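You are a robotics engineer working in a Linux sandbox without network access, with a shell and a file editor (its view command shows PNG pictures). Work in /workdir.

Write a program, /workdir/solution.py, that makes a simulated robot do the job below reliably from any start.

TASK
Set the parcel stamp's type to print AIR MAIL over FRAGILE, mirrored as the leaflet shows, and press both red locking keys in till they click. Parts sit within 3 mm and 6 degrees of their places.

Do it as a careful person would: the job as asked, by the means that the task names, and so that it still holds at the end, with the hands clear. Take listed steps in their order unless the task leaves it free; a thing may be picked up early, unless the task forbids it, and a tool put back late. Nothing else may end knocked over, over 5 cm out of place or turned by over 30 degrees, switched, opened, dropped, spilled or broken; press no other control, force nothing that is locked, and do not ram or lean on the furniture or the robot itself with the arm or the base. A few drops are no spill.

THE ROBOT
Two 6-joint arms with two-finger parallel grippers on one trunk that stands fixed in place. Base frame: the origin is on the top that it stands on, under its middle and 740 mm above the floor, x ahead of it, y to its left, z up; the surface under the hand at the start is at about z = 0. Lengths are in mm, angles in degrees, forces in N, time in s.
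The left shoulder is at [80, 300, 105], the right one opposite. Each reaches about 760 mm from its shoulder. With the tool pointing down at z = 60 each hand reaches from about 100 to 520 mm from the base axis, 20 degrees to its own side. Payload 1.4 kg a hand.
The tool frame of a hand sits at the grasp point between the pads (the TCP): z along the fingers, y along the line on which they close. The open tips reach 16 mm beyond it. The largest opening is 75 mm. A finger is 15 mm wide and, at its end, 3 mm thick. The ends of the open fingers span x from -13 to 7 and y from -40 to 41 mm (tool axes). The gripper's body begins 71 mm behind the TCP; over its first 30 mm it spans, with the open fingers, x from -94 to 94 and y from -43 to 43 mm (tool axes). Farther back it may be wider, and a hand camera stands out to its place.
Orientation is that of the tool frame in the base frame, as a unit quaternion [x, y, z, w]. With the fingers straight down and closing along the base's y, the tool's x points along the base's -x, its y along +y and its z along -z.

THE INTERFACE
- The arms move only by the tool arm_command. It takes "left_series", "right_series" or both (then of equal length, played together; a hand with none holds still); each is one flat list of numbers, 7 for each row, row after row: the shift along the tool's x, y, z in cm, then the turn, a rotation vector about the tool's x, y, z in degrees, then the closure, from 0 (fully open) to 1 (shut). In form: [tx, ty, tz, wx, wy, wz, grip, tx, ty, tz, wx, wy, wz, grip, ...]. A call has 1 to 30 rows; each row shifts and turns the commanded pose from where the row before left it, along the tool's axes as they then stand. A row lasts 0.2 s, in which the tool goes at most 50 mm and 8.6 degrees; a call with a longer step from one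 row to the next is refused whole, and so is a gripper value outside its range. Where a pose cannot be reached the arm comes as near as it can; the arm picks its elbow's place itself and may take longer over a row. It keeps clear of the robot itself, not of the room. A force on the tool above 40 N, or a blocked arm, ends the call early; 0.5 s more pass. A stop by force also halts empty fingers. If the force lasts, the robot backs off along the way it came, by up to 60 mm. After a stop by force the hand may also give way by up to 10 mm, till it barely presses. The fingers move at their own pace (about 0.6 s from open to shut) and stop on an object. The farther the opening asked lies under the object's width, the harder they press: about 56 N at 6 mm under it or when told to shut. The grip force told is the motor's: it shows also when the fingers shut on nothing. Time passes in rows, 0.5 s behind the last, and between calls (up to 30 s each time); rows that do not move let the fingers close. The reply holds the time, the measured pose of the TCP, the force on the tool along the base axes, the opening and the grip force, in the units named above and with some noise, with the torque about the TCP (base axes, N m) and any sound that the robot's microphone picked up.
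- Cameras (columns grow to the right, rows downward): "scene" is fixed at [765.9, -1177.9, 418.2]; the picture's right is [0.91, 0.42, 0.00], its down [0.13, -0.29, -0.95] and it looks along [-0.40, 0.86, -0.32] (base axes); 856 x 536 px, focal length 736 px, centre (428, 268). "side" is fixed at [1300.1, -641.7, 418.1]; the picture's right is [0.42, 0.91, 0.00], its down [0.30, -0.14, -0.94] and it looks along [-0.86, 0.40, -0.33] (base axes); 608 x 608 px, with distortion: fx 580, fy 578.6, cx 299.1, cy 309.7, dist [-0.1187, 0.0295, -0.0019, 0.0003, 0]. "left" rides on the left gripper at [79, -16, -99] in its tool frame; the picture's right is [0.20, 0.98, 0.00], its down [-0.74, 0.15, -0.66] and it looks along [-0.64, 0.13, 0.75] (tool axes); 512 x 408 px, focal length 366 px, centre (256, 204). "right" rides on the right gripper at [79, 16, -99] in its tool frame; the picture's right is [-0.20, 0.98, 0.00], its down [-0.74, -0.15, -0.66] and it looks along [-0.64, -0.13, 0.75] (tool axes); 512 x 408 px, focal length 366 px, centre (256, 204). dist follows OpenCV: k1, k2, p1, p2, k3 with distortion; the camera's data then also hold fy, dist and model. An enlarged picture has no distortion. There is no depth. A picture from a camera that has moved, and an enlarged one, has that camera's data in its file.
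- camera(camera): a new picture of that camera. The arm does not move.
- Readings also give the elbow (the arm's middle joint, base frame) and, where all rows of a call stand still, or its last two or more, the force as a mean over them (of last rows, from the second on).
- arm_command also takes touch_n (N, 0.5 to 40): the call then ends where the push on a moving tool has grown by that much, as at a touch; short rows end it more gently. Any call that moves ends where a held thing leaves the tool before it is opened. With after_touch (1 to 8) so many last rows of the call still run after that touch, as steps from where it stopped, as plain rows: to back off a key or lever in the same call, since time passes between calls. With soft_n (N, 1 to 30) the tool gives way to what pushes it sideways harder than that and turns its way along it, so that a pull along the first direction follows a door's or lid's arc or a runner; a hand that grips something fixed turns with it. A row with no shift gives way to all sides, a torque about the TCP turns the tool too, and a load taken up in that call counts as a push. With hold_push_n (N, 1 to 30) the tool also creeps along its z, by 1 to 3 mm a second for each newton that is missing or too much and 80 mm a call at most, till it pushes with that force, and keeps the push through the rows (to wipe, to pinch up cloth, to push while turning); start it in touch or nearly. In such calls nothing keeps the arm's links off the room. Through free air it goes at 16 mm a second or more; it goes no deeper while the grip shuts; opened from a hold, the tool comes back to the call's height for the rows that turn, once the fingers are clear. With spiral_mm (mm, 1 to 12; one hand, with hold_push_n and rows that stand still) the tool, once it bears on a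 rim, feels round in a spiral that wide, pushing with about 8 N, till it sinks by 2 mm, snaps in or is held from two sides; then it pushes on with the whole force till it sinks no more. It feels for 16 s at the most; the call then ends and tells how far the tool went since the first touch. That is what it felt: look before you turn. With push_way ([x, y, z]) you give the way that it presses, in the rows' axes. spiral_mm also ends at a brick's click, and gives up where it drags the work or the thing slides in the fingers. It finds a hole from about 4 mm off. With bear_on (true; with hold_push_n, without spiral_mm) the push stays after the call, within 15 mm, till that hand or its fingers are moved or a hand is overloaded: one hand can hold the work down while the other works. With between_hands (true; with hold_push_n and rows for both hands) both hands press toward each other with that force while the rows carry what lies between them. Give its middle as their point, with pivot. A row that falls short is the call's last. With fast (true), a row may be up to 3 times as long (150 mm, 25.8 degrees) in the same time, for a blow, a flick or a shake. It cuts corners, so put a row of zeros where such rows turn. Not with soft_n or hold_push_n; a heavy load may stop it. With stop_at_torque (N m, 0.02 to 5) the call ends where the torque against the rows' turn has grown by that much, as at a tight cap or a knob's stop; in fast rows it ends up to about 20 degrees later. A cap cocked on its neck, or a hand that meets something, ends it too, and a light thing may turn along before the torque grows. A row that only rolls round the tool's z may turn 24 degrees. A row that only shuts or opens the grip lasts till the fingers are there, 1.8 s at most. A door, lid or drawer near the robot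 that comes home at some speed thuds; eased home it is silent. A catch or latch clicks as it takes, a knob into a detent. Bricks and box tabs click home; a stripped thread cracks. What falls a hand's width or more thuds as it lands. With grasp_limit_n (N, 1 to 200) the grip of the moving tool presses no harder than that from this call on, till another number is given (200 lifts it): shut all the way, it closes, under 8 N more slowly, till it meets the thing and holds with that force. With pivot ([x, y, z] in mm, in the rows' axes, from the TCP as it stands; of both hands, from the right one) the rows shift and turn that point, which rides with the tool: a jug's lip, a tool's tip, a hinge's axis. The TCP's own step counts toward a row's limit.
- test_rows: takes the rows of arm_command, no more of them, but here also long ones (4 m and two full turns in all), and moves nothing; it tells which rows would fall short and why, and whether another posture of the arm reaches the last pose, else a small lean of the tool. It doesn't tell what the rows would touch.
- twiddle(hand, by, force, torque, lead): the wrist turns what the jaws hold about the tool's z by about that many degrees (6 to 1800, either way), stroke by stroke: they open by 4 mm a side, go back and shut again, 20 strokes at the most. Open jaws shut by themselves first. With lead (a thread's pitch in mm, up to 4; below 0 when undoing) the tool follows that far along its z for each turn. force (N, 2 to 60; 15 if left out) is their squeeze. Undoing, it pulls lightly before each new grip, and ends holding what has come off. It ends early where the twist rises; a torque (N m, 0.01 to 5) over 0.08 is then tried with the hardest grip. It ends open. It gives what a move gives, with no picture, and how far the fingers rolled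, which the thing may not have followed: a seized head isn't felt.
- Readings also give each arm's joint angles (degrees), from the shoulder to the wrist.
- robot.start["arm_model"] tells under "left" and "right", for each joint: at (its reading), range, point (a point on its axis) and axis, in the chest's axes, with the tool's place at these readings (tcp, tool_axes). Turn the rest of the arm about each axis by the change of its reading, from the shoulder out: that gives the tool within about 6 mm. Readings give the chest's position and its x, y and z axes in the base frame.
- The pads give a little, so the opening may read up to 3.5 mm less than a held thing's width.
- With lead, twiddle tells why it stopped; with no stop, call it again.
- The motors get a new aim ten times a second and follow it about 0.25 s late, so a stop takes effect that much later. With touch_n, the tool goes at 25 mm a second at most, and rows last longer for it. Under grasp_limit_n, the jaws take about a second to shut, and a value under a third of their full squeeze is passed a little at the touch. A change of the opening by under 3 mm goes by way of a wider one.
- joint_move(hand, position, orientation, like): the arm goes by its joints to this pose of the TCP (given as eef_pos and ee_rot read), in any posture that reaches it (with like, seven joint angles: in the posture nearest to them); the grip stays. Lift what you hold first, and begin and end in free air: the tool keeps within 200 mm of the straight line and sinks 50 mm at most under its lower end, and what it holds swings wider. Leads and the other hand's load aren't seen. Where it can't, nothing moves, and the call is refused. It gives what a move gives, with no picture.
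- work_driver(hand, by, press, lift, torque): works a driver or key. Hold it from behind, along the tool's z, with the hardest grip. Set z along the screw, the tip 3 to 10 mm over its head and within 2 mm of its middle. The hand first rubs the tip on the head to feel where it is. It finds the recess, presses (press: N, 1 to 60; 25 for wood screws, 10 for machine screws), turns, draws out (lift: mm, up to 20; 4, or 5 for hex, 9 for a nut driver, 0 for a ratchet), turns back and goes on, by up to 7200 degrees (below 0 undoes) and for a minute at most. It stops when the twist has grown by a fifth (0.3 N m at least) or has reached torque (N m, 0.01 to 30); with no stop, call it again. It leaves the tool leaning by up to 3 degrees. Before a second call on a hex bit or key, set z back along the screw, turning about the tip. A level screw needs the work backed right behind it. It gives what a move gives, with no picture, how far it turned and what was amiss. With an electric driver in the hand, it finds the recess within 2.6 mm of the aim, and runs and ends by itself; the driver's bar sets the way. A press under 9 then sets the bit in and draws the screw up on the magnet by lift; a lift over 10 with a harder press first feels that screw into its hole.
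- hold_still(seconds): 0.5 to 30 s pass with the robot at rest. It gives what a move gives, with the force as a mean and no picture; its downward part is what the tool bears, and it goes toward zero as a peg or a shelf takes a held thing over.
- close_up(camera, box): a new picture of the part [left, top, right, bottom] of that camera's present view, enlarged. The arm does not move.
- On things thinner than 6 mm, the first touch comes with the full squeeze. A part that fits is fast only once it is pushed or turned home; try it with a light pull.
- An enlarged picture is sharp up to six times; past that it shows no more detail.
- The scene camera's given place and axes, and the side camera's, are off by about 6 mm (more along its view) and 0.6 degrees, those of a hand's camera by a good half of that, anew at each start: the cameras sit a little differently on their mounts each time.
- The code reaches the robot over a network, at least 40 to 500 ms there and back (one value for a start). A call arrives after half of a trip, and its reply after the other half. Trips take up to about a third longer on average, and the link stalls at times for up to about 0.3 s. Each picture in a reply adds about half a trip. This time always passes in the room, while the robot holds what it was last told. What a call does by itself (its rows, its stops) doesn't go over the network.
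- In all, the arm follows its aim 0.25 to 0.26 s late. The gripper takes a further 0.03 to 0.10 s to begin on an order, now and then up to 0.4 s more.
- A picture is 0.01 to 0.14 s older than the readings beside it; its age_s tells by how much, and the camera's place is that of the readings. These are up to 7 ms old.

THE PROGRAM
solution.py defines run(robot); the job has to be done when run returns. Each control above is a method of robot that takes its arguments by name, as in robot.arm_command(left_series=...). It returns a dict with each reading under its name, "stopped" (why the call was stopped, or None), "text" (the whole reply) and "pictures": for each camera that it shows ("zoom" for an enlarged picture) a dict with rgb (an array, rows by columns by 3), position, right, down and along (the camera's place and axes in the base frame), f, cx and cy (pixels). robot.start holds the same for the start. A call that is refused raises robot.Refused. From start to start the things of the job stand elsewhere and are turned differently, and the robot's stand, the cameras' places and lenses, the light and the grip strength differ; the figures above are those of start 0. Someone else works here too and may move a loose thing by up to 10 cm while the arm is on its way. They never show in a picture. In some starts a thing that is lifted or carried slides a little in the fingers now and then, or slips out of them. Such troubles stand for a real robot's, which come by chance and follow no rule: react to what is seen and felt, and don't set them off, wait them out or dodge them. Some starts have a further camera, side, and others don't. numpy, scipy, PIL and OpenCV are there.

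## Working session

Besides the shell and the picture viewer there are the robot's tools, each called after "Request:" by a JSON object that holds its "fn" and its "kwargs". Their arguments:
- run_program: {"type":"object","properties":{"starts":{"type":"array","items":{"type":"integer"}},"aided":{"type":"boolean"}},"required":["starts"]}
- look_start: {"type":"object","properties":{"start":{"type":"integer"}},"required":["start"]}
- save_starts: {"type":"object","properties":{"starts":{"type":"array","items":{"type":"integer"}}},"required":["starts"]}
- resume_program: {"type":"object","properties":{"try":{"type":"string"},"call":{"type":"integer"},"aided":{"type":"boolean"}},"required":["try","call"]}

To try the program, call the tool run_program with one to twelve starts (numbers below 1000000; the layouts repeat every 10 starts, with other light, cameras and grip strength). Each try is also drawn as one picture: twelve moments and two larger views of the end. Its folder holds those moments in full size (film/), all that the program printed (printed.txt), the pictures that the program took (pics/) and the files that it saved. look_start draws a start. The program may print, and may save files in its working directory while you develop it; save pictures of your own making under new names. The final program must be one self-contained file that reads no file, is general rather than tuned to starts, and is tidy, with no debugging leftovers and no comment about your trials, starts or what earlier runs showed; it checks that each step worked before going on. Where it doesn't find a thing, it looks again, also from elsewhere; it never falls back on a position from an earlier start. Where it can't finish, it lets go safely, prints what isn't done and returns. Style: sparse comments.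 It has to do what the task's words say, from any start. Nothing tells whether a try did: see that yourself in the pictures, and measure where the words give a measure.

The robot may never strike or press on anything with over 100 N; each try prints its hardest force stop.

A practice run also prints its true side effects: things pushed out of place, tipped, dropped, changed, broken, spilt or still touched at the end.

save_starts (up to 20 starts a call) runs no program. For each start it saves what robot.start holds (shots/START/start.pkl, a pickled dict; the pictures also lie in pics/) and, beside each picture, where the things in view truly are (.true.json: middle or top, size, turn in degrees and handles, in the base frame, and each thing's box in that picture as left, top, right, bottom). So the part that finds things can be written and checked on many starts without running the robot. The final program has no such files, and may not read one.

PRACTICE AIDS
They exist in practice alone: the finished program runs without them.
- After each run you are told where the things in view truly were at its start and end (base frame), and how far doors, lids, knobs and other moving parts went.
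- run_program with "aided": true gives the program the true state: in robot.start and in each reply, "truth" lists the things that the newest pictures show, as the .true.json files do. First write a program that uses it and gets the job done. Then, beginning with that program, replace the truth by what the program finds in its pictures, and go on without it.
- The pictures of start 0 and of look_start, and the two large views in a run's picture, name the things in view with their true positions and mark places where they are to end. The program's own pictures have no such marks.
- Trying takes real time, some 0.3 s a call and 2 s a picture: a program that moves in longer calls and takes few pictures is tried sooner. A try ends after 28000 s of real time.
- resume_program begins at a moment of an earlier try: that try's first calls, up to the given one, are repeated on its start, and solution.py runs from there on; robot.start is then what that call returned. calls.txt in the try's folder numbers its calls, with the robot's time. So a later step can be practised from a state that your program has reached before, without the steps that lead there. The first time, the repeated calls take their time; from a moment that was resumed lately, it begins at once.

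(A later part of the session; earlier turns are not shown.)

```bash
cd /workdir; cat src/p4*.py src/p5*.py
```

```text
# ---------------------------------------------------------------- the stamp and the leaflet

# The stamp's frame lies in the middle of its top: x along the rows, y toward the long row.
STAMP_TOP, STAMP_HALF = 76, (85.3, 40)
CHANNEL_DEPTH, CHANNEL_WIDTH = 8, 20.8
CHAMFERS = (2, 1.2)  # of the middle rail and the outer ones
CHANNELS = ((20, 72.6), (-20, 64.4))  # middle line, half length
STAMP_BOXES = (((-85.5, -40, -20), (85.5, 40, 0)), ((-99, -53, -STAMP_TOP), (99, 53, -10)))
LEAFLET_HALF, LEAFLET_HEIGHT, LEAFLET_LEAN = 210, 300, 60
UNKNOWN = (0, 0, 0)


def stamp_edges(eye):
    (length, width), edges = STAMP_HALF, []
    for s in (-1, 1):
        edges += [((-length, s * width, 0), (length, s * width, 0), UNKNOWN),
                  ((s * length, -width, 0), (s * length, width, 0), UNKNOWN)]
        for middle, half in CHANNELS:
            y = middle + s * CHANNEL_WIDTH / 2
            for a, b, inward in np.array([((-half, y, 0), (half, y, 0), (0, -s, 0)),
                                          ((s * half, middle - 9, 0), (s * half, middle + 9, 0), (-s, 0, 0))]):
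                edges.append((a, b, inward))
                if (eye - a) @ inward > .25 * eye[2]:
                    trim, floor = 3 * (b - a) / norm(b - a), (0, 0, -CHANNEL_DEPTH)
                    edges.append((a + trim + floor, b - trim + floor, -inward))
    return np.array(edges, float)


def rail_edges(eye):
    """The stamp as it shows from close by, where the chamfers of its rails stand out."""
    (length, width), edges = STAMP_HALF, []
    walls = [(middle + s * CHANNEL_WIDTH / 2, -s, half) for middle, half in CHANNELS for s in (-1, 1)]
    for y, way, half in walls + [(s * width, s, length) for s in (-1, 1)]:
        chamfer = CHAMFERS[abs(y) > 20]
        lines = [(y - way * chamfer, 0, way)]
        if (eye[1] - y) * way > -.6 * eye[2]:
            lines.append((y, -chamfer, way * ((eye[1] - y) * way > 0 and half < length)))
        edges += [((-half, y, z), (half, y, z), (0, dark, 0)) for y, z, dark in lines]
    ends = stamp_edges(eye)
    return np.vstack([edges, ends[ends[:, 0, 0] == ends[:, 1, 0]]])


def fit_rails(view, T):
    """The best close fit of the stamp near a pose."""
    px = view.scale(view.on_level(np.array(view.free.shape[::-1]) / 2, STAMP_TOP))
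    fits = [Fit(view, T @ shift(0, y, z), rail_edges, [max(2, px * mm) for mm in (1.5, 1, .7, .5)], 2.5,
                (2, 2, 1.5, .2, .2, .6), T[:3, :3], max(1, .25 * px))
            for y, z in itertools.product((0, -1.6, 1.6, -3.2, 3.2), (0, -3, 3))]
    return max(fits, key=lambda fit: fit.hits.sum())


def stamp_merit(fit):
    across = abs(fit.along[:, 1]) > .5
    return ((fit.hits - .4 * fit.seen) * (1 + 2 * across)).sum()


def fully_seen(fit):
    across = abs(fit.along[:, 1]) > .5
    return fit.quality() > .65 and fit.quality(across) > .7 and fit.seen.mean() > .6 and fit.seen[across].mean() > .5


def wood_patch(view, white):
    """Pixels of the largest dark brown patch."""
    red, yellow, _ = view.tint(white)
    wood = ((red > .2) & (red < .9) & (yellow > 0) & (yellow < red)).astype(np.uint8) & view.free
    count, labels, stats, _ = cv2.connectedComponentsWithStats(cv2.morphologyEx(wood, cv2.MORPH_OPEN, np.ones((5, 5))))
    if count < 2:
        return np.zeros((0, 2), int)
    return np.argwhere(labels == 1 + stats[1:, cv2.CC_STAT_AREA].argmax())[:, ::-1]


def grain_heading(view, patch):
    """The heading of the edges in a patch on the stamp's top, modulo 90 degrees."""
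    gx, gy = (cv2.Sobel(view.log[..., 1], cv2.CV_32F, i, 1 - i)[patch[:, 1], patch[:, 0]] for i in (1, 0))
    size = np.hypot(gx, gy) + 1e-6
    way = view.on_level(patch + np.c_[-gy, gx] / size[:, None], STAMP_TOP) - view.on_level(patch, STAMP_TOP)
    return np.degrees(np.angle(np.minimum(size, .5) ** 2 @ np.exp(4j * np.arctan2(way[:, 1], way[:, 0])))) / 4


def search_stamp(view, guesses, span):
    """The best fit of the empty stamp within `span` mm of some guessed poses."""
    support, tries = EdgeMap(view, view.log.sum(2) * .6, 5).support, []
    grid = np.array(list(itertools.product(np.arange(-span, span + 1, 3.5), np.arange(-span, span + 1, 3.), [0])))
    for T in guesses:
        points, along, dark = (a @ T[:3, :3].T for a in dots(stamp_edges(apply(inv(T), view.eye)), 14))
        for farther in (.93, .965, 1, 1.035, 1.07):
            places = view.eye + (apply(T, grid) - view.eye) * farther
            strength, seen = support(places[:, None] + points, along, dark)
            score = (strength - .3 * seen).sum(1)
            tries.append((score.max(), pose(T[:3, :3], places[score.argmax()])))
    tries.sort(key=lambda t: -t[0])
    fits = [Fit(view, T, stamp_edges, (8, 6, 4, 3, 2, 2), 4, [30] * 3 + [10] * 3) for _, T in tries[:2 + len(guesses)]]
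    return max(fits, key=stamp_merit)


def leaflet_corners():
    """In the frame at the middle of its lower edge, x along that edge and y away from the reader."""
    up = rx(LEAFLET_LEAN)[:, 1] * LEAFLET_HEIGHT
    return np.array([(s * LEAFLET_HALF, 0, 2) + h * up for s, h in ((-1, 0), (1, 0), (1, 1), (-1, 1))])


def search_leaflet(views, stamp):
    """The leaflet's pose and the share of its outline that the pictures confirm."""
    a, b, c, d = leaflet_corners()
    outline = np.array([(a, b, (0, -1, 0)), (b, c, (1, 0, 0)), (c, d, UNKNOWN), (d, a, (-1, 0, 0))], float)
    maps = [EdgeMap(view, view.log[..., 0], 5, .02) for view in views]

    def rate(poses, edges):
        poses = np.array(poses)
        turned = [np.einsum("hij,nj->hni", poses[:, :3, :3], part) for part in dots(edges, 20)]
        turned[0] += poses[:, None, :3, 3]
        strength, seen = np.sum([m.support(*turned) for m in maps], 0).sum(2)
        return strength - .25 * seen, strength / np.maximum(seen, 30)

    ground = stamp @ shift(z=-STAMP_TOP)
    lines = [ground @ pose(rz(turn)) @ shift(y=depth) for turn in np.arange(-36, 37, 1.5) for depth in range(80, 420, 4)]
    score, _ = rate(lines, outline[:1])
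    poses = [lines[i] @ shift(x) for i in np.argsort(-score)[:25] for x in range(-320, 321, 4)]
    score, _ = rate(poses, outline)
    poses = [poses[score.argmax()] @ pose(rz(turn), (x, y, 0))
             for turn in (-1, -.5, 0, .5, 1) for x in range(-6, 7, 2) for y in range(-4, 5, 2)]
    score, share = rate(poses, outline)
    return poses[score.argmax()], share[score.argmax()]


# ---------------------------------------------------------------- from the arm's readings to its true pose

def finger_tips(views):
    """Pixels of the two fingertips, from many pictures in which only the fingers stay dark; None if unclear."""
    lightest = np.exp(np.percentile([view.log[..., 0] for view in views], 85, axis=0))
    dark = lightest < .6 * np.median(lightest[300:340, 100:150]) + .4 * np.median(lightest[:90])
    labels = cv2.connectedComponents(dark.astype(np.uint8))[1]
    tips = []
    for (left, right), root in (((110, 210), (320, 130)), ((320, 410), (300, 450))):
        rows, columns = np.nonzero(labels[:, left:right] == labels[root])
        if not dark[root] or not 100 < rows.min() < 210:
            return None
        top = rows <= rows.min() + 4
        tips.append((left + columns[top].mean(), rows[top].mean()))
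    return np.array(tips)


class Calibration:
    """The joints' offsets, the camera's seat on the hand, and the stamp's place."""

    SPREAD = np.array([3] * 5 + [.35] * 3 + [2.5] * 3)

    def __init__(self, told_mount):
        self.told_mount = told_mount
        self.adopt(np.zeros(len(self.SPREAD)))

    def adopt(self, x):
        self.x, self.offsets = x, np.r_[0, x[:5]]
        self.mount = self.told_mount @ pose(rot(x[5:8]), x[8:11])

    def true(self, told):
        return fk(ik(told) + self.offsets)

    def camera(self, view):
        return self.true(view.told @ inv(self.told_mount)) @ self.mount

    def solve(self, fits, tips=None):
        """Adjusts itself to fits of the stamp from many postures; gives the stamp's pose and each fit's misfit."""
        floor = np.diag(np.square([.5] * 3 + [.15] * 3))
        weights = [np.linalg.inv(np.linalg.cholesky(np.linalg.inv(fit.information) / 4 + floor)) for fit in fits]
        angles = [ik(fit.view.told @ inv(self.told_mount)) for fit in fits]
        view = fits[0].view

        def stamp_of(x):
            return pose(rz(x[-1]), (x[-3], x[-2], STAMP_TOP))

        def misfits(x):
            self.adopt(x[:-3])
            misses = [weight @ twist(fit.T, fit.view.T @ inv(fk(q + self.offsets) @ self.mount) @ stamp_of(x))
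                      for fit, weight, q in zip(fits, weights, angles)]
            if tips is not None:
                points = [(5.2, .8 + side * (view.opening / 2 + 2), 15.3) for side in (-1, 1)]
                misses.append((view.project(apply(view.T @ inv(self.mount), points)) - tips).ravel() / .7)
            return np.concatenate(misses + [x[:-3] / self.SPREAD])

        first = self.camera(view) @ inv(view.T) @ fits[0].T
        start = np.r_[self.x, first[:2, 3], heading(first[:, 0])]
        x = least_squares(misfits, start, loss="soft_l1", f_scale=2, max_nfev=30, ftol=1e-4).x
        return stamp_of(x), norm(misfits(x)[:6 * len(fits)].reshape(-1, 6), axis=1)


# ---------------------------------------------------------------- type blocks and keys

# A part's frame lies in the middle of its body: x along the row, y toward its letter's head, z out of its face.
KEY, BLANK = "key", "blank"
TYPE_SIZE, KEY_SIZE, LETTER_RISE = np.array([16., 20, 21]), np.array([14., 20, 20]), 2
HALO = .1  # a part's colour seems to reach this far beyond it
BEVEL, PLATE = [(-.3, 0), (0, -.3)], [(0, -.3), (-.35, .35)]  # profiles of edges
TYPE_FOOT, KEY_FOOT = [(-1, 0), (0, -1.5)], [(-1.4, 0), (0, -2.3)]
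SPINE, BOWL = [(1, -1), (1, 1)], [(1, 1), (-.2, 1), (-.8, .78), (-1, .45), (-.8, .13), (-.2, -.05), (1, -.05)]
STROKES = {  # mirrored, as on the type; T, Y and P are spares
    "A": [[(-1.04, -1), (0, 1), (1.04, -1)], [(-.7, -.38), (.7, -.38)]],
    "E": [[(-1, 1), (1, 1), (1, -1), (-1, -1)], [(1, 0), (-.55, 0)]],
    "F": [SPINE + [(-1, 1)], [(1, 0), (-.55, 0)]],
    "G": [[(-.9, .52), (-.55, .87), (0, 1), (.55, .87), (.93, .45), (1.04, 0), (.93, -.45), (.55, -.87), (0, -1),
           (-.55, -.87), (-.95, -.5), (-.95, -.12), (-.1, -.12)]],
    "I": [[(0, -1), (0, 1)]],
    "L": [[(-1, -1)] + SPINE],
    "M": [SPINE + [(0, -.2), (-1, 1), (-1, -1)]],
    "P": [SPINE, BOWL],
    "R": [SPINE, BOWL, [(0, -.05), (-1, -1)]],
    "T": [[(0, -1), (0, 1)], [(-1, 1), (1, 1)]],
    "Y": [[(0, -1), (0, 0)], [(-1, 1), (0, 0), (1, 1)]]}
LETTER_HALF, STROKE_WIDTH = np.array([4.5, 6.75]), 2.2


def size_of(kind):
    return KEY_SIZE if kind == KEY else TYPE_SIZE


def face_corners(size, axis, side):
    return np.roll([(side, -1, -1), (side, 1, -1), (side, 1, 1), (side, -1, 1)], axis, 1) * size / 2


def facing_sides(size, eye, least=0.):
    return [(axis, side) for axis in range(3) for side in (-1, 1) if side * eye[axis] - size[axis] / 2 > least * norm(eye)]


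def foot_of(size):
    return KEY_FOOT if size is KEY_SIZE else TYPE_FOOT


def cuboid_edges(size, lettered):
    profiles = {(2, -1): foot_of(size), (2, 1): PLATE if lettered else BEVEL}

    def edges(eye):
        wide, found = facing_sides(size, eye, .08 if size is KEY_SIZE else 0), []  # a key's gloss hides grazed faces
        for first, second in itertools.combinations(itertools.product(range(3), (-1, 1)), 2):
            (a, s), (b, t), shown = first, second, [first in wide, second in wide]
            if a == b or not any(shown):
                continue
            across = np.eye(3)[[a, b]] * [[s], [t]]
            corner = across.sum(0) * (size / 2 + HALO)
            sight = across @ (eye - corner) / norm(across @ (eye - corner))
            profile = np.array(profiles.get(second, BEVEL))
            outward = sight[::-1] * np.where(shown, -1, 1)
            offset, bare = profile[(profile @ outward).argmax()], across[1 - shown.index(True)]
            if lettered and second == (2, 1) and shown[1]:
                if sight[0] < -.55:
                    continue  # the letter stands out over this edge
                offset, bare = ((-.3, 0), across[1]) if sight[0] > .15 else (offset, UNKNOWN)
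            elif all(shown):
                if abs(sight).min() < .2 or second == (2, -1):
                    continue
                offset, bare = profile.mean(0), UNKNOWN
            along = np.eye(3)[3 - a - b] * (size / 2 - 1.5)
            found.append((corner + offset @ across - along, corner + offset @ across + along, bare))
        return np.array(found, float)
    return edges


def part_colours(view, white):
    """How much each pixel looks like a block's bare side, and like a key."""
    red, yellow, _ = view.tint(white)
    tan = np.clip((yellow - .07) / .08, 0, 1) * np.clip((.6 * yellow + .08 - red) / .06, 0, 1)
    return tan, np.clip((red - abs(yellow) - .3) / .15, 0, 1)


class Part:
    """A block or key. `kind` is None for a block that has shown no letter; `bare` holds the faces seen without one."""

    def __init__(self, kind, T):
        self.kind, self.T, self.bare = kind, T, set()
        self.setbacks = 0

    @property
    def size(self):
        return size_of(self.kind)

    @property
    def place(self):
        return self.T[:3, 3]

    @property
    def bottom(self):
        return self.place[2] - abs(self.T[2, :3]) @ self.size / 2

    def at(self, T):
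        return Part(self.kind, T)

    def box(self):
        return self.T, -self.size / 2, self.size / 2 + (0, 0, 0 if self.kind in (KEY, BLANK) else LETTER_RISE)

    def corners(self):
        return apply(self.T, corners(*self.box()[1:]))

    def frames(self):
        """The poses in which the part is just the same."""
        rolls = {KEY: (0, 90, 180, 270), BLANK: (0, 180)}.get(self.kind, (0,))
        turns = (0, 180) if self.kind in (KEY, BLANK, "I") else (0,)
        return [self.T @ pose(rx(roll) @ rz(turn)) for roll in rolls for turn in turns]

    def unseen_faces(self):
        return [face for face in itertools.product((1, 2), (-1, 1)) if face not in self.bare]

    def adopt(self, reading):
        """Takes over a new reading, and keeps what is known of hidden faces if it lies as before."""
        turn = (reading.T[:3, :3].T @ self.T[:3, :3]).round()
        same = abs(turn[0, 0]) == 1 and norm(turn @ turn.T - np.eye(3)) < .1
        shown = {(int(abs(turn[axis]).argmax()), int(side * turn[axis].sum())) for axis, side in reading.bare}
        if reading.kind is None and same and (self.kind in (None, BLANK) or (2, 1) not in shown):
            self.T, self.bare = reading.T @ pose(turn), self.bare | shown
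        else:
            self.kind, self.T, self.bare = reading.kind, reading.T, reading.bare


def paint(canvas, uv, value):
    cv2.fillConvexPoly(canvas, (uv * 16).round().astype(np.int32), value, shift=4)


def colour_pattern(uv_of, shape, size, eye, lettered):
    """Weights that reward a part's colour on its bare faces and count it against the letter's face and the rim."""
    pattern = np.zeros(shape, np.float32)
    paint(pattern, cv2.convexHull(uv_of(corners(-size / 2 - 1.5, size / 2 + 1.5)).astype(np.float32))[:, 0], -.5)
    for face in facing_sides(size, eye):
        paint(pattern, uv_of(face_corners(size, *face)), -1 if lettered and face == (2, 1) else 2)
    return pattern


def rough_poses(view, colour, seed, level, is_key, reach):
    """Poses (with whether a letter shows) of a part resting at some level near a point, by its colour alone."""
    size, fine, half = size_of(KEY if is_key else None), 1.7, 36
    middle = view.project(seed)
    seed = view.on_level(middle, level + 10)
    ratio, span = view.scale(seed) / fine, half + int(reach * fine)
    grid = middle + np.moveaxis(np.mgrid[-span:span + 1, -span:span + 1][::-1], 0, -1) * ratio
    patch = .5 + sample(cv2.GaussianBlur((colour - .5) * view.free, (0, 0), ratio / 2), grid)
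    rests = [(np.eye(3), False, 180), (ry(90), False, 90 if is_key else 180)]
    if not is_key:
        rests += [(rx(90), False, 180), (np.eye(3), True, 180), (ry(90), True, 360), (rx(90), True, 360)]
    found = []
    for rest, lettered, period in rests:
        tries = []
        for turn in np.arange(0, period, 7.5):
            T = pose(rz(turn) @ rest, seed)
            eye = apply(inv(T), view.eye)
            if lettered and (2, 1) not in facing_sides(size, eye):
                continue
            pattern = colour_pattern(lambda points: half + (view.project(apply(T, points)) - middle) / ratio,
                                     (2 * half + 1,) * 2, size, eye, lettered)
            _, score, _, at = cv2.minMaxLoc(cv2.matchTemplate(patch, pattern, cv2.TM_CCORR) - float((pattern == 2).sum()))
            T[:3, 3] = view.on_level(middle + (np.array(at) + half - span) * ratio, level + abs(rest[2]) @ size / 2)
            tries.append((score, turn, T))
        tries.sort(key=lambda t: -t[0])
        others = [t for t in tries if abs(wrap(t[1] - tries[0][1], period)) > 25]
        found += [(score, T, lettered) for score, _, T in tries[:1] + others[:1]]
    best = max(score for score, _, _ in found)
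    return [(T, lettered) for score, T, lettered in found if score > max(0, .7 * best - 30)]


def colour_match(view, colour, T, size, lettered):
    pattern = colour_pattern(lambda points: view.project(apply(T, points)), colour.shape, size,
                             apply(inv(T), view.eye), lettered) * view.free
    bare = (pattern == 2).sum()
    return ((pattern * colour).sum() - bare) / (bare + 15 * view.scale(T[:3, 3]) ** 2)


def face_picture(view, T):
    """The brightness of a block's face at the letter's height, four pixels to the mm, x to the right and y up."""
    y, x = np.mgrid[9.5:-9.6:-.25, -7.5:7.6:.25]
    return sample(view.log[..., 1], view.project(apply(T, np.dstack([x, y, 0 * x + TYPE_SIZE[2] / 2 + LETTER_RISE / 2]))))


def fit_cuboid(view, colour, T, size, lettered, doubt=(8, 8, 5, .6, .6, 8), axes=np.eye(3)):
    px = view.scale(T[:3, 3])
    return Fit(view, T, cuboid_edges(size, lettered), [max(2.5, px * mm) for mm in (2.5, 1.6, 1.1, .8, .7)], 1.2,
               doubt, axes, max(1, .3 * px), cv2.GaussianBlur(colour, (0, 0), 1.5))


def read_letter(view, T):
    """The letter on a block's face and the block's pose with y toward the letter's head; None if unclear."""
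    face = np.exp(face_picture(view, T))
    eye = apply(inv(T), view.eye) - (0, 0, TYPE_SIZE[2] / 2)
    sweep = np.clip(eye[:2] / max(eye[2], 1), -3, 3) * LETTER_RISE / 2
    readings = []
    for letter, strokes in STROKES.items():
        for way in (1,) if letter == "I" else (1, -1):
            drawn = np.ones((71, 55), np.float32)
            for stroke, along in itertools.product(strokes, np.linspace(-1, 1, 5)):
                uv = (way * np.array(stroke) * LETTER_HALF + along * sweep) * (4, -4) + (27, 35)
                cv2.polylines(drawn, [(uv * 16).round().astype(np.int32)], False, 0, int(4 * STROKE_WIDTH), shift=4)
            match = cv2.matchTemplate(face, cv2.GaussianBlur(drawn, (0, 0), 1.2), cv2.TM_CCOEFF_NORMED).max()
            readings.append((match, letter, way))
    (best, letter, way), (second, _, _) = sorted(readings)[:-3:-1]
    ink, ground = np.percentile(face[8:-8, 8:-8], (8, 92))
    in_sight = view.sees(apply(T, face_corners(TYPE_SIZE * (.7, .8, 1), 2, 1))).all() and eye[2] > .35 * norm(eye)
    if in_sight and best > .78 and best - second > .05 and ink < .6 * ground:
        return letter, T @ pose(rz(90 - 90 * way))
    return None


def read_part(view, white, seed, level, is_key, reach=12):
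    """The part that best explains a close-up near a point, or None."""
    colour, size = part_colours(view, white)[is_key], size_of(KEY if is_key else None)
    best, found = 1.15, None
    for T, lettered in rough_poses(view, colour, seed, level, is_key, reach):
        fit = fit_cuboid(view, colour, T, size, lettered)
        letter = read_letter(view, fit.T) if lettered else None
        score = fit.quality() + colour_match(view, colour, fit.T, size, lettered) + (.25 if letter else -.1 * lettered)
        if score > best and fit.seen.mean() > .6:
            best, found = score, Part(*letter or (KEY if is_key else None, fit.T))
            for face in facing_sides(size, apply(inv(found.T), view.eye), .25):
                points = apply(found.T, face_corners(size - 4 * (1 - np.eye(3)[face[0]]), *face))
                points = np.vstack([points, (points + points.mean(0)) / 2, points.mean(0)])
                if (sample(colour * view.free, view.project(points)) > .5).mean() > .8:
                    found.bare.add(face)
            found.score = score
    return found


def fit_held(view, white, part):
    """The pose of a part between the fingers, in the tool's frame, and how well that explains the picture."""
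    colour, lettered, best = part_colours(view, white)[part.kind == KEY], part.kind in STROKES, (0, part.T)
    axes = view.hand[:3, :3] @ ry(heading(-view.hand[2, 2::-2]))  # z the way in which it may have slid
    clear = copy.copy(view)
    clear.free = np.ones_like(view.free)
    clear.screen = Boxes([(view.hand @ shift(y=side * (view.opening / 2 + 5)), (-33, -5.3, -60), (7.3, 5.3, 17))
                          for side in (-1, 1)])
    for slide, pitch in sorted(itertools.product((0, -4, 4, -8, 8), (0, -16, 16)), key=np.count_nonzero):
        T = shift(*slide * axes[:, 2]) @ view.hand @ pose(ry(pitch) @ part.T[:3, :3], part.place * (1, 0, 1))
        fit = fit_cuboid(clear, colour, T, part.size, lettered, (.8, .5, 5, .3, 2, .3), axes)
        score = fit.quality() + colour_match(view, colour, fit.T, part.size, lettered)
        if score > best[0] + .02:
            best = score, inv(view.hand) @ fit.T
        if score > 1.65:
            break
    return best[::-1]
```

```bash
cd /workdir; cat src/p6*.py src/p7*.py src/p8*.py
```

```text
# ---------------------------------------------------------------- keeping clear of things

def hand_balls(opening):
    """Balls (x, y, z, radius) in the tool's frame that stand for the hand."""
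    balls = []
    for z in (16, 12, 8, 4, 0, -5, -10, -16, -23, -30, -37, -44, -51):
        back = np.interp(z, (-51, -46, -35, 16), (-94, -70, -52, -4))
        thick = np.interp(z, (-45, -15, 0, 16), (25, 10, 6, 3))
        for x in np.linspace(back, 7, 4 if z > -10 else 6):
            balls += [(x, side * (opening / 2 + out), z, 0) for side in (-1, 1) for out in (0, thick)]
    wide = max(43, opening / 2 + 28)
    balls += [(x, y, -72, 12) for x in np.linspace(-85, -2, 6) for y in np.linspace(9 - wide, wide - 9, 6)]
    balls += [(-44, 0, z, 31) for z in (-100, -125)] + [(86, 17, -109, 19)]
    balls += [(x, x / 5, -112, 9) for x in (0, 15, 30, 45, 60)]
    return np.array(balls, float)


def arm_balls(points, axes):
    elbow, knuckle, wrist = points[2:5]
    balls = [(*(elbow + t * (knuckle - elbow)), 48) for t in np.linspace(0, 1, 7)]
    return np.array(balls + [(*(wrist - d * axes[4]), 38) for d in (-10, 20, 50)])


class Boxes:
    """Things in the way, each as (pose, low corner, high corner)."""

    def __init__(self, boxes, floor=0.):
        self.boxes, self.floor = boxes, floor
        frames = np.array([inv(T @ pose(p=np.add(lo, hi) / 2)) for T, lo, hi in boxes])
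        self.turns, self.shifts = frames[:, :3, :3].transpose(0, 2, 1), frames[:, None, :3, 3]
        self.halves = np.array([np.subtract(hi, lo) / 2 for _, lo, hi in boxes])[:, None]

    def distance(self, points):
        beyond = abs(points @ self.turns + self.shifts) - self.halves
        return (norm(np.maximum(beyond, 0), axis=2) + np.minimum(beyond.max(2), 0)).min(0)

    def screens(self, eye, points):
        """Which of the points are hidden from the eye."""
        start = eye[None] @ self.turns + self.shifts
        way = points @ self.turns + self.shifts - start + 1e-9
        a, b = (-self.halves - start) / way, (self.halves - start) / way
        enter, leave = np.minimum(a, b).max(2), np.maximum(a, b).min(2)
        return ((enter < leave) & (enter < 1) & (leave > 0)).any(0)

    def clearance(self, q, balls):
        """The room left at these joint angles, in mm; the bulky parts must keep 4 mm more than the fingertips."""
        T, points, axes = chain(q)
        hand = np.c_[apply(T, balls[:, :3]), balls[:, 3] + np.interp(balls[:, 2], (-50, -10), (4, 0))]
        every = np.vstack([hand, arm_balls(points, axes)])
        upper_arm = points[1] + np.outer(np.linspace(0, 1, 9), points[2] - points[1])
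        own = (norm(hand[:, None, :3] - upper_arm, axis=2).min(1) - hand[:, 3]).min() - 35
        return min(own, (np.minimum(self.distance(every[:, :3]), every[:, 2] - self.floor) - every[:, 3]).min())


def robot_boxes():
    boxes = [(shift(), (-51, -51, 0), (51, 51, 45)), (pose(ry(-13)), (-24, -24, 0), (24, 24, 480)),
             (shift(60, 300), (-70, -110, 60), (70, 280, 450))]
    for side in (-300, 300):
        boxes += [(shift(60, side), (-36, -100, 0), (36, 100, 20)), (shift(60, side), (-38, -38, 0), (38, 38, 75))]
    return boxes


def leaflet_boxes(T, half=LEAFLET_HALF):
    return [(T @ pose(rx(LEAFLET_LEAN)), (-half - 3, -2, -8), (half + 3, LEAFLET_HEIGHT + 5, 3)),
            (T, (-.75 * half, 65, 0), (.75 * half, 200, 110))]


def joint_steps(a, b, mm=40, degrees=7.5):
    """Joint angles from a to b, so close together that the tool can go from each to the next in one row."""
    count = max(1, math.ceil(abs(b - a).max() / degrees))
    while True:
        steps = np.linspace(a, b, count + 1)
        poses = [fk(q) for q in steps]
        worst = (np.array([gap(A, B) for A, B in zip(poses, poses[1:])]) / (mm, degrees)).max()
        if worst <= 1:
            return list(steps[1:])
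        count = math.ceil(count * worst)


def line_steps(A, B, mm=40, degrees=7.5):
    distance, angle = gap(A, B)
    move, count = twist(A, B), max(1, math.ceil(max(distance / mm, angle / degrees) - 1e-6))
    return [pose(rot(move[3:] * t) @ A[:3, :3], A[:3, 3] + move[:3] * t) for t in np.arange(1, count + 1) / count]


# ---------------------------------------------------------------- moving and looking

class Setback(Exception):
    """A step went wrong; the job may go on after a new look."""


class Arm:
    """The right arm. All poses are true ones, as far as the calibration knows."""

    def __init__(self, robot):
        self.robot = robot
        self.note(robot.start)
        self.calibration = Calibration(inv(self.told) @ camera_pose(robot.start["pictures"]["right"]))
        self.aim, self.closure, self.sounds = self.told, 0., []

    def note(self, reply):
        self.told = pose(Rotation.from_quat(reply["right_ee_rot"]).as_matrix(), reply["right_eef_pos"])
        self.opening, self.force = reply["right_opening"], np.array(reply["right_wrist_force"])

    @property
    def T(self):
        return self.calibration.true(self.told)

    @property
    def goal(self):
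        return self.calibration.true(self.aim)

    def slack(self, T):
        """Degrees left to the nearest joint limit at a pose."""
        q = ik(T)
        told = q - self.calibration.offsets
        return min((told - LOW).min(), (HIGH - told).min(), q[2] - LOW[2])

    def play(self, poses, **options):
        """Runs through the poses, one to a row; gives the reason if the robot stopped early."""
        aims = [fk(ik(T) - self.calibration.offsets) for T in poses]
        aims = [step for A, B in zip([self.aim] + aims, aims) for step in line_steps(A, B, 49, 8.5)]
        for first in range(0, len(aims), 30):
            rows = []
            for aim in aims[first:first + 30]:
                step, self.aim = inv(self.aim) @ aim, aim
                rows += [*(step[:3, 3] / 10), *rotvec(step), self.closure]
            reply = self.robot.arm_command(right_series=[float(x) for x in rows], **options)
            self.note(reply)
            self.reply = reply
            self.sounds += [line for line in reply["text"].lower().splitlines() if "click" in line]
            if reply["stopped"]:
                self.aim = self.told
                return reply["stopped"]
        return None

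    def line(self, T, mm=40, **options):
        return self.play(line_steps(self.goal, T, mm) + [T], **options)

    def nudge(self, T, **options):
        """Moves by what is missing to a pose, which makes up for the joints' friction and sag."""
        return self.line(T @ inv(self.T) @ self.goal, **options)

    def settle(self, T, within=.5, tries=3):
        for _ in range(tries):
            if max(gap(self.T, T)) < within or self.nudge(T):
                break

    def wait(self, seconds):
        self.note(self.robot.hold_still(seconds=seconds))

    def steady(self):
        """Waits while the arm may still swing; a stretched one does so for long."""
        if ik(self.T)[2] < 55:
            self.wait(2)

    def set_jaws(self, opening):
        """The opening for the rows to come."""
        self.closure = min(1, max(0, 1 - opening / FULL_OPENING))

    def jaws(self, opening):
        self.set_jaws(opening)
        self.play([self.goal] * 2)

    def park_left(self):
        start = self.robot.start
        T = pose(Rotation.from_quat(start["left_ee_rot"]).as_matrix(), np.add(start["left_eef_pos"], (0, -600, 0)))
        path = [T] + line_steps(T, polar(0, 170, 150, -5)) + [polar(a, 170, 150, -5) for a in range(8, 89, 8)]
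        steps = [inv(A) @ B for A, B in zip(path, path[1:])]
        self.robot.arm_command(left_series=[float(x) for D in steps for x in (*(D[:3, 3] / 10), *rotvec(D), 0)])

    def look(self, box=None):
        reply = self.robot.camera(camera="right") if box is None else self.robot.close_up(camera="right", box=box)
        view = self.locate(View(reply["pictures"]["right" if box is None else "zoom"], self.opening))
        if box is None and self.opening > 70:
            self.open_view = view
        return view

    def locate(self, view):
        view.T = self.calibration.camera(view)
        view.hand = view.T @ inv(self.calibration.mount)
        view.free = np.ones_like(view.free)
        margin = view.f / 366 * (3 if self.calibration.x.any() else 14)
        for hull in finger_hulls(view.opening) + [corners((-94, -43, -84), (7, 43, -64))]:
            view.hide(apply(view.hand, hull), margin)
        return view

    def imagine(self, T):
        """The frame of the wide picture that the open hand would take at a pose."""
        view = copy.copy(self.open_view)
        view.T = T @ self.calibration.mount
        return view

    def zoom(self, point, span):
        """An enlarged picture, `span` mm high, around a point."""
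        view = self.imagine(self.T)
        size = np.array(view.free.shape[::-1])
        half = size * min(.5, max(1 / 12, span * view.scale(point) / size[1] / 2))
        middle = np.clip(view.project(point) + .5, half, size - half)
        return self.look([float(x) for x in np.clip(np.r_[middle - half, middle + half], 0, np.tile(size, 2))])


# ---------------------------------------------------------------- what stands where

GAZE = np.array([-.39, -.08, .917])  # a line of sight, in the tool's axes, that passes well clear of the fingers
TRAY_TOP, CELL = 9, 12


class Scene:
    """Finds the stamp, the leaflet and the loose parts, and takes the arm safely among them."""

    def __init__(self, arm):
        self.arm = arm
        self.stamp = self.white = self.held = None
        self.leaflet, self.parts, self.trays = [], [], []
        self.rows = [[] for _ in CHANNELS]  # the parts that are set, in the stamp's frame
        self.rng = np.random.default_rng(0)
        self.cells = np.moveaxis(np.mgrid[0:860:CELL, -1090:490:CELL, 0:1], 0, -1)[:, :, 0].astype(float)
        self.green = np.zeros(self.cells.shape[:2])
        self.spots = self.cells[::2, ::2].reshape(-1, 3) + (0, 0, 12)
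        self.spots = self.spots[norm(self.spots - BASE, axis=1) < 790]
        self.unseen = np.ones(len(self.spots), bool)

    def fixtures(self):
        stamp = [] if self.stamp is None else [(self.stamp, *box) for box in STAMP_BOXES]
        return robot_boxes() + stamp + self.leaflet + [part.box() for part in self.set_parts()]

    def set_parts(self):
        return [part.at(self.stamp @ part.T) for row in self.rows for part in row]

    def obstacles(self, but=None):
        """All but one part; the table is taken to be as high as it seems under that one."""
        floor = 0 if but is None else np.clip(but.bottom - self.level_at(but.place), -6, 6)
        trays = [(shift(z=floor) @ T, lo, hi) for T, lo, hi in self.trays]
        return Boxes(self.fixtures() + trays + [part.box() for part in self.parts if part is not but], floor)

    def route(self, goal):
        """Joint angles that lead to a pose through free air, or None."""
        boxes, balls = self.obstacles(), hand_balls(max(self.arm.opening, 30))
        if self.held is not None:
            balls = np.vstack([balls, (*self.held.T[:3, 3], 17)])
        ends = ik(self.arm.goal), ik(goal)

        def room(q):
            return np.array([boxes.clearance(q, balls), (apply(fk(q), balls[:, :3])[:, 2] - balls[:, 3]).min() - 20])

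        tight = [(room(q) - 1.5, fk(q)[:3, 3]) for q in ends]

        def free(a, b):
            for q in joint_steps(a, b, 15, 5):
                if (room(q) < np.min([least + norm(fk(q)[:3, 3] - end) / 5 for least, end in tight], 0).clip(max=22)).any():
                    return False
            return True

        def exits(q):
            T = fk(q)
            azimuth, radius = q[0], norm(T[:2, 3] - BASE[:2])
            raised = [shift(z=max(30, height - T[2, 3])) @ T for height in (90, 150)] + [T @ shift(z=-80)]
            drawn_in = [polar(azimuth, min(radius, r), z, tilt, q[5]) for r, z, tilt in ((420, 200, 25), (280, 170, 5))]
            first = [ik(U) for U in raised if self.arm.slack(U) > 1]
            second = [ik(U) for U in drawn_in if self.arm.slack(U) > 1]
            return [[q]] + [[q, a] for a in first + second] + [[q, a, b] for a in first for b in second]

        ways = [a + b[::-1] for a in exits(ends[0]) for b in exits(ends[1])]
        ways.sort(key=lambda way: abs(np.diff(way, axis=0)).max(1).sum() + 10 * len(way))
        known = {}
        for way in ways:
            legs = {(a.tobytes(), b.tobytes()): (a, b) for a, b in zip(way, way[1:])}
            if all(known.get(name, True) for name in legs) and all(
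                    known[name] if name in known else known.setdefault(name, free(*leg)) for name, leg in legs.items()):
                return [q for leg in legs.values() for q in joint_steps(*leg)]
        return None

    def travel(self, goal, opening=None):
        way = self.route(goal)
        if way is None:
            raise Setback("no free way")
        if opening is not None:
            self.arm.set_jaws(opening)
        stopped = self.arm.play([fk(q) for q in way] + [goal])
        if stopped:
            raise Setback(stopped)

    def facing(self, target, R, distance):
        """The tool's pose, turned as R, in which the camera has a point in good sight."""
        return pose(R, target - R @ (self.arm.calibration.mount[:3, 3] + distance * GAZE))

    def roomy(self, T, boxes, room=25):
        return self.arm.slack(T) > 2.5 and boxes.clearance(ik(T), hand_balls(FULL_OPENING)) > room

    def find_stamp(self):
        """A first fit of the stamp, as the uncalibrated arm sees it."""
        views = []
        for azimuth, radius in ((10, 270), (10, 170), (40, 230), (-25, 230), (70, 230), (-55, 230)):
            self.travel(polar(azimuth, radius, 190 if radius > 200 else 150, 12 if radius > 200 else 0))
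            views.append(self.arm.look())
            self.white = table_colour(views)
            patch = wood_patch(views[-1], self.white)
            if len(patch) < 1500:
                continue
            target = np.median(views[-1].on_level(patch, STAMP_TOP), 0)
            for tilt, roll in ((8, 0), (16, -35), (16, 35), (24, 0)):
                T = self.facing(target, polar(heading(target - BASE), 0, 0, tilt, roll)[:3, :3], 215 + 2 * tilt)
                if norm(T[:2, 3] - BASE[:2]) > 370 or not self.roomy(T, self.obstacles()):
                    continue
                self.travel(T)
                view = self.arm.look()
                patch = wood_patch(view, self.white)
                if len(patch) < 1500:
                    break
                target, turn = np.median(view.on_level(patch, STAMP_TOP), 0), grain_heading(view, patch)
                fit = search_stamp(view, [pose(rz(turn + 90 * k), target) for k in range(4)], 42)
                if fully_seen(fit) and stamp_merit(fit) > 1.1 * stamp_merit(search_stamp(view, [fit.T @ pose(rz(180))], 0)):
                    return fit
        raise Setback("the stamp is not in sight")

    def calibrate(self):
        arm, fits, views = self.arm, [self.find_stamp()], []
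        self.stamp, _ = arm.calibration.solve(fits)
        behind = pose(rz(heading(self.stamp[:3, 3] - BASE) - 90), (*self.stamp[:2, 3], 0))
        self.leaflet = leaflet_boxes(behind @ shift(y=110), 500)
        boxes, postures = self.obstacles(), []
        for _ in range(4000):
            R = rz(heading(self.stamp[:3, 3] - BASE)) @ rot(self.rng.uniform(-1, 1, 3) * (35, 35, 0)) @ DOWN
            R = R @ rz(self.rng.uniform(-100, 100))
            T = self.facing(self.stamp[:3, 3], R, self.rng.uniform(215, 330))
            if (R @ GAZE)[2] < -.7 and T[2, 3] > 125 and self.roomy(T, boxes, 35):
                postures.append(ik(T))
            if len(postures) == 300:
                break
        used = [ik(arm.T)]
        while len(fits) < 14 and len(used) < min(24, len(postures)):
            spread = norm((np.array(postures)[:, None] - used) * (1, 1, 1, 1, 1, .35), axis=2).min(1)
            used.append(postures[spread.argmax()])
            try:
                self.travel(fk(used[-1]))
            except Setback:
                continue
            views.append(arm.look())
            fit = search_stamp(views[-1], [self.stamp], 30 if len(fits) < 5 else 12)
            if fully_seen(fit):
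                fits.append(fit)
                self.stamp, _ = arm.calibration.solve(fits)
        if len(fits) < 6:
            raise Setback("the stamp cannot be measured")
        self.stamp, misfits = arm.calibration.solve(fits)
        fits = [fit for fit, misfit in zip(fits, misfits) if misfit < 2.5 * np.median(misfits)]
        self.stamp, _ = arm.calibration.solve(fits, finger_tips(views))
        return views

    def find_leaflet(self, views):
        for azimuth in (20, 50, -10, 80):
            self.travel(polar(azimuth, min(300, norm(self.stamp[:2, 3] - BASE[:2]) + 30), 260, 30))
            views = views + [self.arm.look()]
        views = [self.arm.locate(view) for view in views]
        for view in views:
            for box in STAMP_BOXES:
                view.hide(apply(self.stamp, corners(*box)), 4)
        self.white = table_colour(views)
        T, share = search_leaflet(views[-4:], self.stamp)
        if share > .45:
            self.leaflet = leaflet_boxes(T)
        return T, share

    def in_sight(self, view, points, boxes):
        """Which points a view shows near enough, from a fair angle, and unhidden."""
        ray = points - view.eye
        slope = -ray[:, 2] / norm(ray, axis=1)
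        good = (norm(ray, axis=1) < 560) & (slope > .45) & (slope < .94) & (ray @ view.T[:3, 2] > 50)
        for offset in ((14, 0, 0), (-14, 0, 0), (0, 14, 0), (0, -14, 0)):
            if good.any():
                good[good] = view.sees(points[good] + view.T[:3, :3] @ offset)
        good[good] = ~boxes.screens(view.eye, points[good])
        return good

    def note_trays(self, view, boxes):
        red, _, bright = view.tint(self.white)
        points = self.cells.reshape(-1, 3) + (0, 0, TRAY_TOP - 2)
        seen = self.in_sight(view, points, boxes)
        green = sample(((red < -.06) & (bright < -.25)).astype(np.float32), view.project(points[seen]))
        self.green.reshape(-1)[seen] += 2 * green - .7
        mask = cv2.morphologyEx((self.green > 0).astype(np.uint8), cv2.MORPH_CLOSE, np.ones((3, 3)))
        count, labels = cv2.connectedComponents(mask)
        self.trays = []
        for cells in (self.cells[labels == i] for i in range(1, count)):
            (x, y), size, turn = cv2.minAreaRect(cells[:, :2].astype(np.float32))
            if len(cells) > 12 and max(size) < 420:
                half = np.array(size) / 2 + CELL / 3
                self.trays.append((pose(rz(turn), (x, y, 0)), (*-half, 0), (*half, TRAY_TOP - 1)))

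    def level_at(self, point):
        return TRAY_TOP if self.trays and Boxes(self.trays).distance(np.array([(*point[:2], 4)]))[0] < -3.9 else 0

    def close_up(self, point, but=None):
        """An enlarged picture of a point, with what is known to stand before it masked."""
        near = self.arm.zoom(point, 75)
        around = point + corners((-8, -8, -5), (8, 8, 8))
        for T, lo, hi in self.obstacles(but).boxes:
            if norm(T[:3, 3] - point) > 15 and hi[2] > TRAY_TOP - 1 or T is self.stamp:
                if Boxes([(T, lo, hi)]).screens(near.eye, around).any():
                    near.hide(apply(T, corners(lo, hi)))
        return near

    def record(self, reading):
        """Enters a reading as the part known at that place, or as a new one."""
        alike = [part for part in self.parts if (part.kind == KEY) == (reading.kind == KEY)
                 and norm(part.place - reading.place) < (15 if part.kind != reading.kind or not part.kind else 18)]
        if not alike:
            self.parts.append(reading)
            return reading
        part = min(alike, key=lambda part: norm(part.place - reading.place))
        part.adopt(reading)
        return part

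    def observe(self, view):
        """Brings the trays and the loose parts up to date with a wide picture."""
        boxes = Boxes(self.fixtures())
        self.note_trays(view, boxes)
        self.unseen &= ~self.in_sight(view, self.spots, boxes)
        for is_key, colour in enumerate(part_colours(view, self.white)):
            fresh = (colour > .5).astype(np.uint8) & view.free
            for part in [part for part in self.parts if (part.kind == KEY) == is_key]:
                scale = view.scale(part.place)
                if (fresh & view.outline(part.corners(), 7 * scale)).sum() < 8 * scale ** 2:
                    if self.in_sight(view, part.place[None], self.obstacles(part))[0]:
                        self.lose(part)
            tried = []
            for _ in range(14):
                for part in self.parts + self.set_parts():
                    fresh &= 1 - view.outline(part.corners(), 6 * view.scale(part.place))
                seeds = [seed for seed in self.seeds(view, fresh, boxes) if all(norm(seed - t) > 8 for t in tried)]
                if not seeds:
                    break
                tried.append(seeds[0])
                reading = read_part(self.close_up(seeds[0]), self.white, seeds[0], self.level_at(seeds[0]), is_key, 16)
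                if reading:
                    self.record(reading)

    def seeds(self, view, mask, boxes):
        """Where patches of a part's colour and size lie, nearest first."""
        _, _, stats, middles = cv2.connectedComponentsWithStats(cv2.morphologyEx(mask, cv2.MORPH_OPEN, np.ones((2, 2))))
        found = []
        for (_, _, width, height, area), middle in zip(stats[1:], middles[1:]):
            seed = view.on_level(middle, self.level_at(view.on_level(middle, 16)) + 10)
            scale, inside = view.scale(seed), (middle > 8).all() and (middle < np.array(mask.shape[::-1]) - 8).all()
            if (inside and area > 35 * scale ** 2 and max(width, height) < 85 * scale and norm(seed - view.eye) < 600
                    and norm(seed - BASE) < 830 and seed[0] > -10 and not boxes.screens(view.eye, seed[None])[0]):
                found.append(seed)
        return sorted(found, key=lambda seed: norm(seed - view.eye))

    def lose(self, part, reach=135):
        """Forgets a part, and that the table around it has been searched."""
        if part in self.parts:
            self.parts.remove(part)
        self.unseen |= norm((self.spots - part.place)[:, :2], axis=1) < reach

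    def viewpoints(self, targets, nearest, farthest, count=160):
        """Safe poses, drawn at random, that have one of the targets in the picture."""
        boxes, found = self.obstacles(), []
        for _ in range(8 * count):
            target = targets[self.rng.integers(len(targets))]
            R = polar(heading(target - BASE), 0, 0, *self.rng.uniform((-25, -110), (55, 110)))[:3, :3]
            R = rot(np.r_[target[:2] - BASE[:2], 0] / norm(target[:2] - BASE[:2]) * self.rng.uniform(-35, 35)) @ R
            T = self.facing(target, R, self.rng.uniform(nearest, farthest))
            if T[2, 3] > 70 and norm(T[:2, 3] - BASE[:2]) < 560 and ik(T)[2] > 45 and self.roomy(T, boxes):
                found.append(T)
                if len(found) == count:
                    break
        return found

    def visit(self, poses, worth):
        """Goes to the pose whose picture would be worth most; False if none is worth anything."""
        here = ik(self.arm.goal)
        rated = [(worth(self.arm.imagine(T)) / (1 + abs(ik(T) - here).max() / 300), T) for T in poses]
        for value, T in sorted(rated, key=lambda r: -r[0])[:5]:
            if value > 0 and self.route(T):
                self.travel(T, FULL_OPENING)
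                return True
        return False

    def search(self, least=0.):
        """Looks at more of the table, near the stamp first; False if no view would add so many spots."""
        boxes = Boxes(self.fixtures())
        spots = self.spots[self.unseen & (boxes.distance(self.spots) > 6)]
        weights = np.exp(-(norm(spots - self.stamp[:3, 3], axis=1) / 400) ** 2)
        if not len(spots):
            return False
        poses = self.viewpoints(self.rng.choice(spots, 200, p=weights / weights.sum()), 220, 480)
        if not self.visit(poses, lambda view: weights @ self.in_sight(view, spots, boxes) - least):
            return False
        self.observe(self.arm.look())
        return True

    def reread(self, part):
        """Measures a part anew; False if it is not there."""
        near = self.close_up(part.place, part)
        reading = read_part(near, self.white, part.place, max(0, part.bottom), part.kind == KEY)
        if reading is None or norm(reading.place - part.place) > 25:
            return False
        others = [other for other in self.parts if other is not part and norm(other.place - reading.place) < 10]
        if others:
            return False
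        part.adopt(reading)
        return True

    def inspect(self, part):
        """Looks for a block's letter on the faces not seen yet; False if no view shows more."""
        boxes, faces = self.obstacles(part), part.unseen_faces()
        normals = np.array([side * part.T[:3, axis] for axis, side in faces]).reshape(-1, 3)

        def worth(view):
            way = (view.eye - part.place) / norm(view.eye - part.place)
            clear = way[2] > .35 and not boxes.screens(view.eye, part.place + corners((-7, -7, -4), (7, 7, 8))).any()
            return clear * (normals @ way - .42).clip(0, .25).sum()

        if not (normals[:, 2] > -.5).any() or not self.visit(self.viewpoints([part.place], 190, 400, 300), worth):
            return False
        if not self.reread(part):
            self.lose(part)
        return True
```

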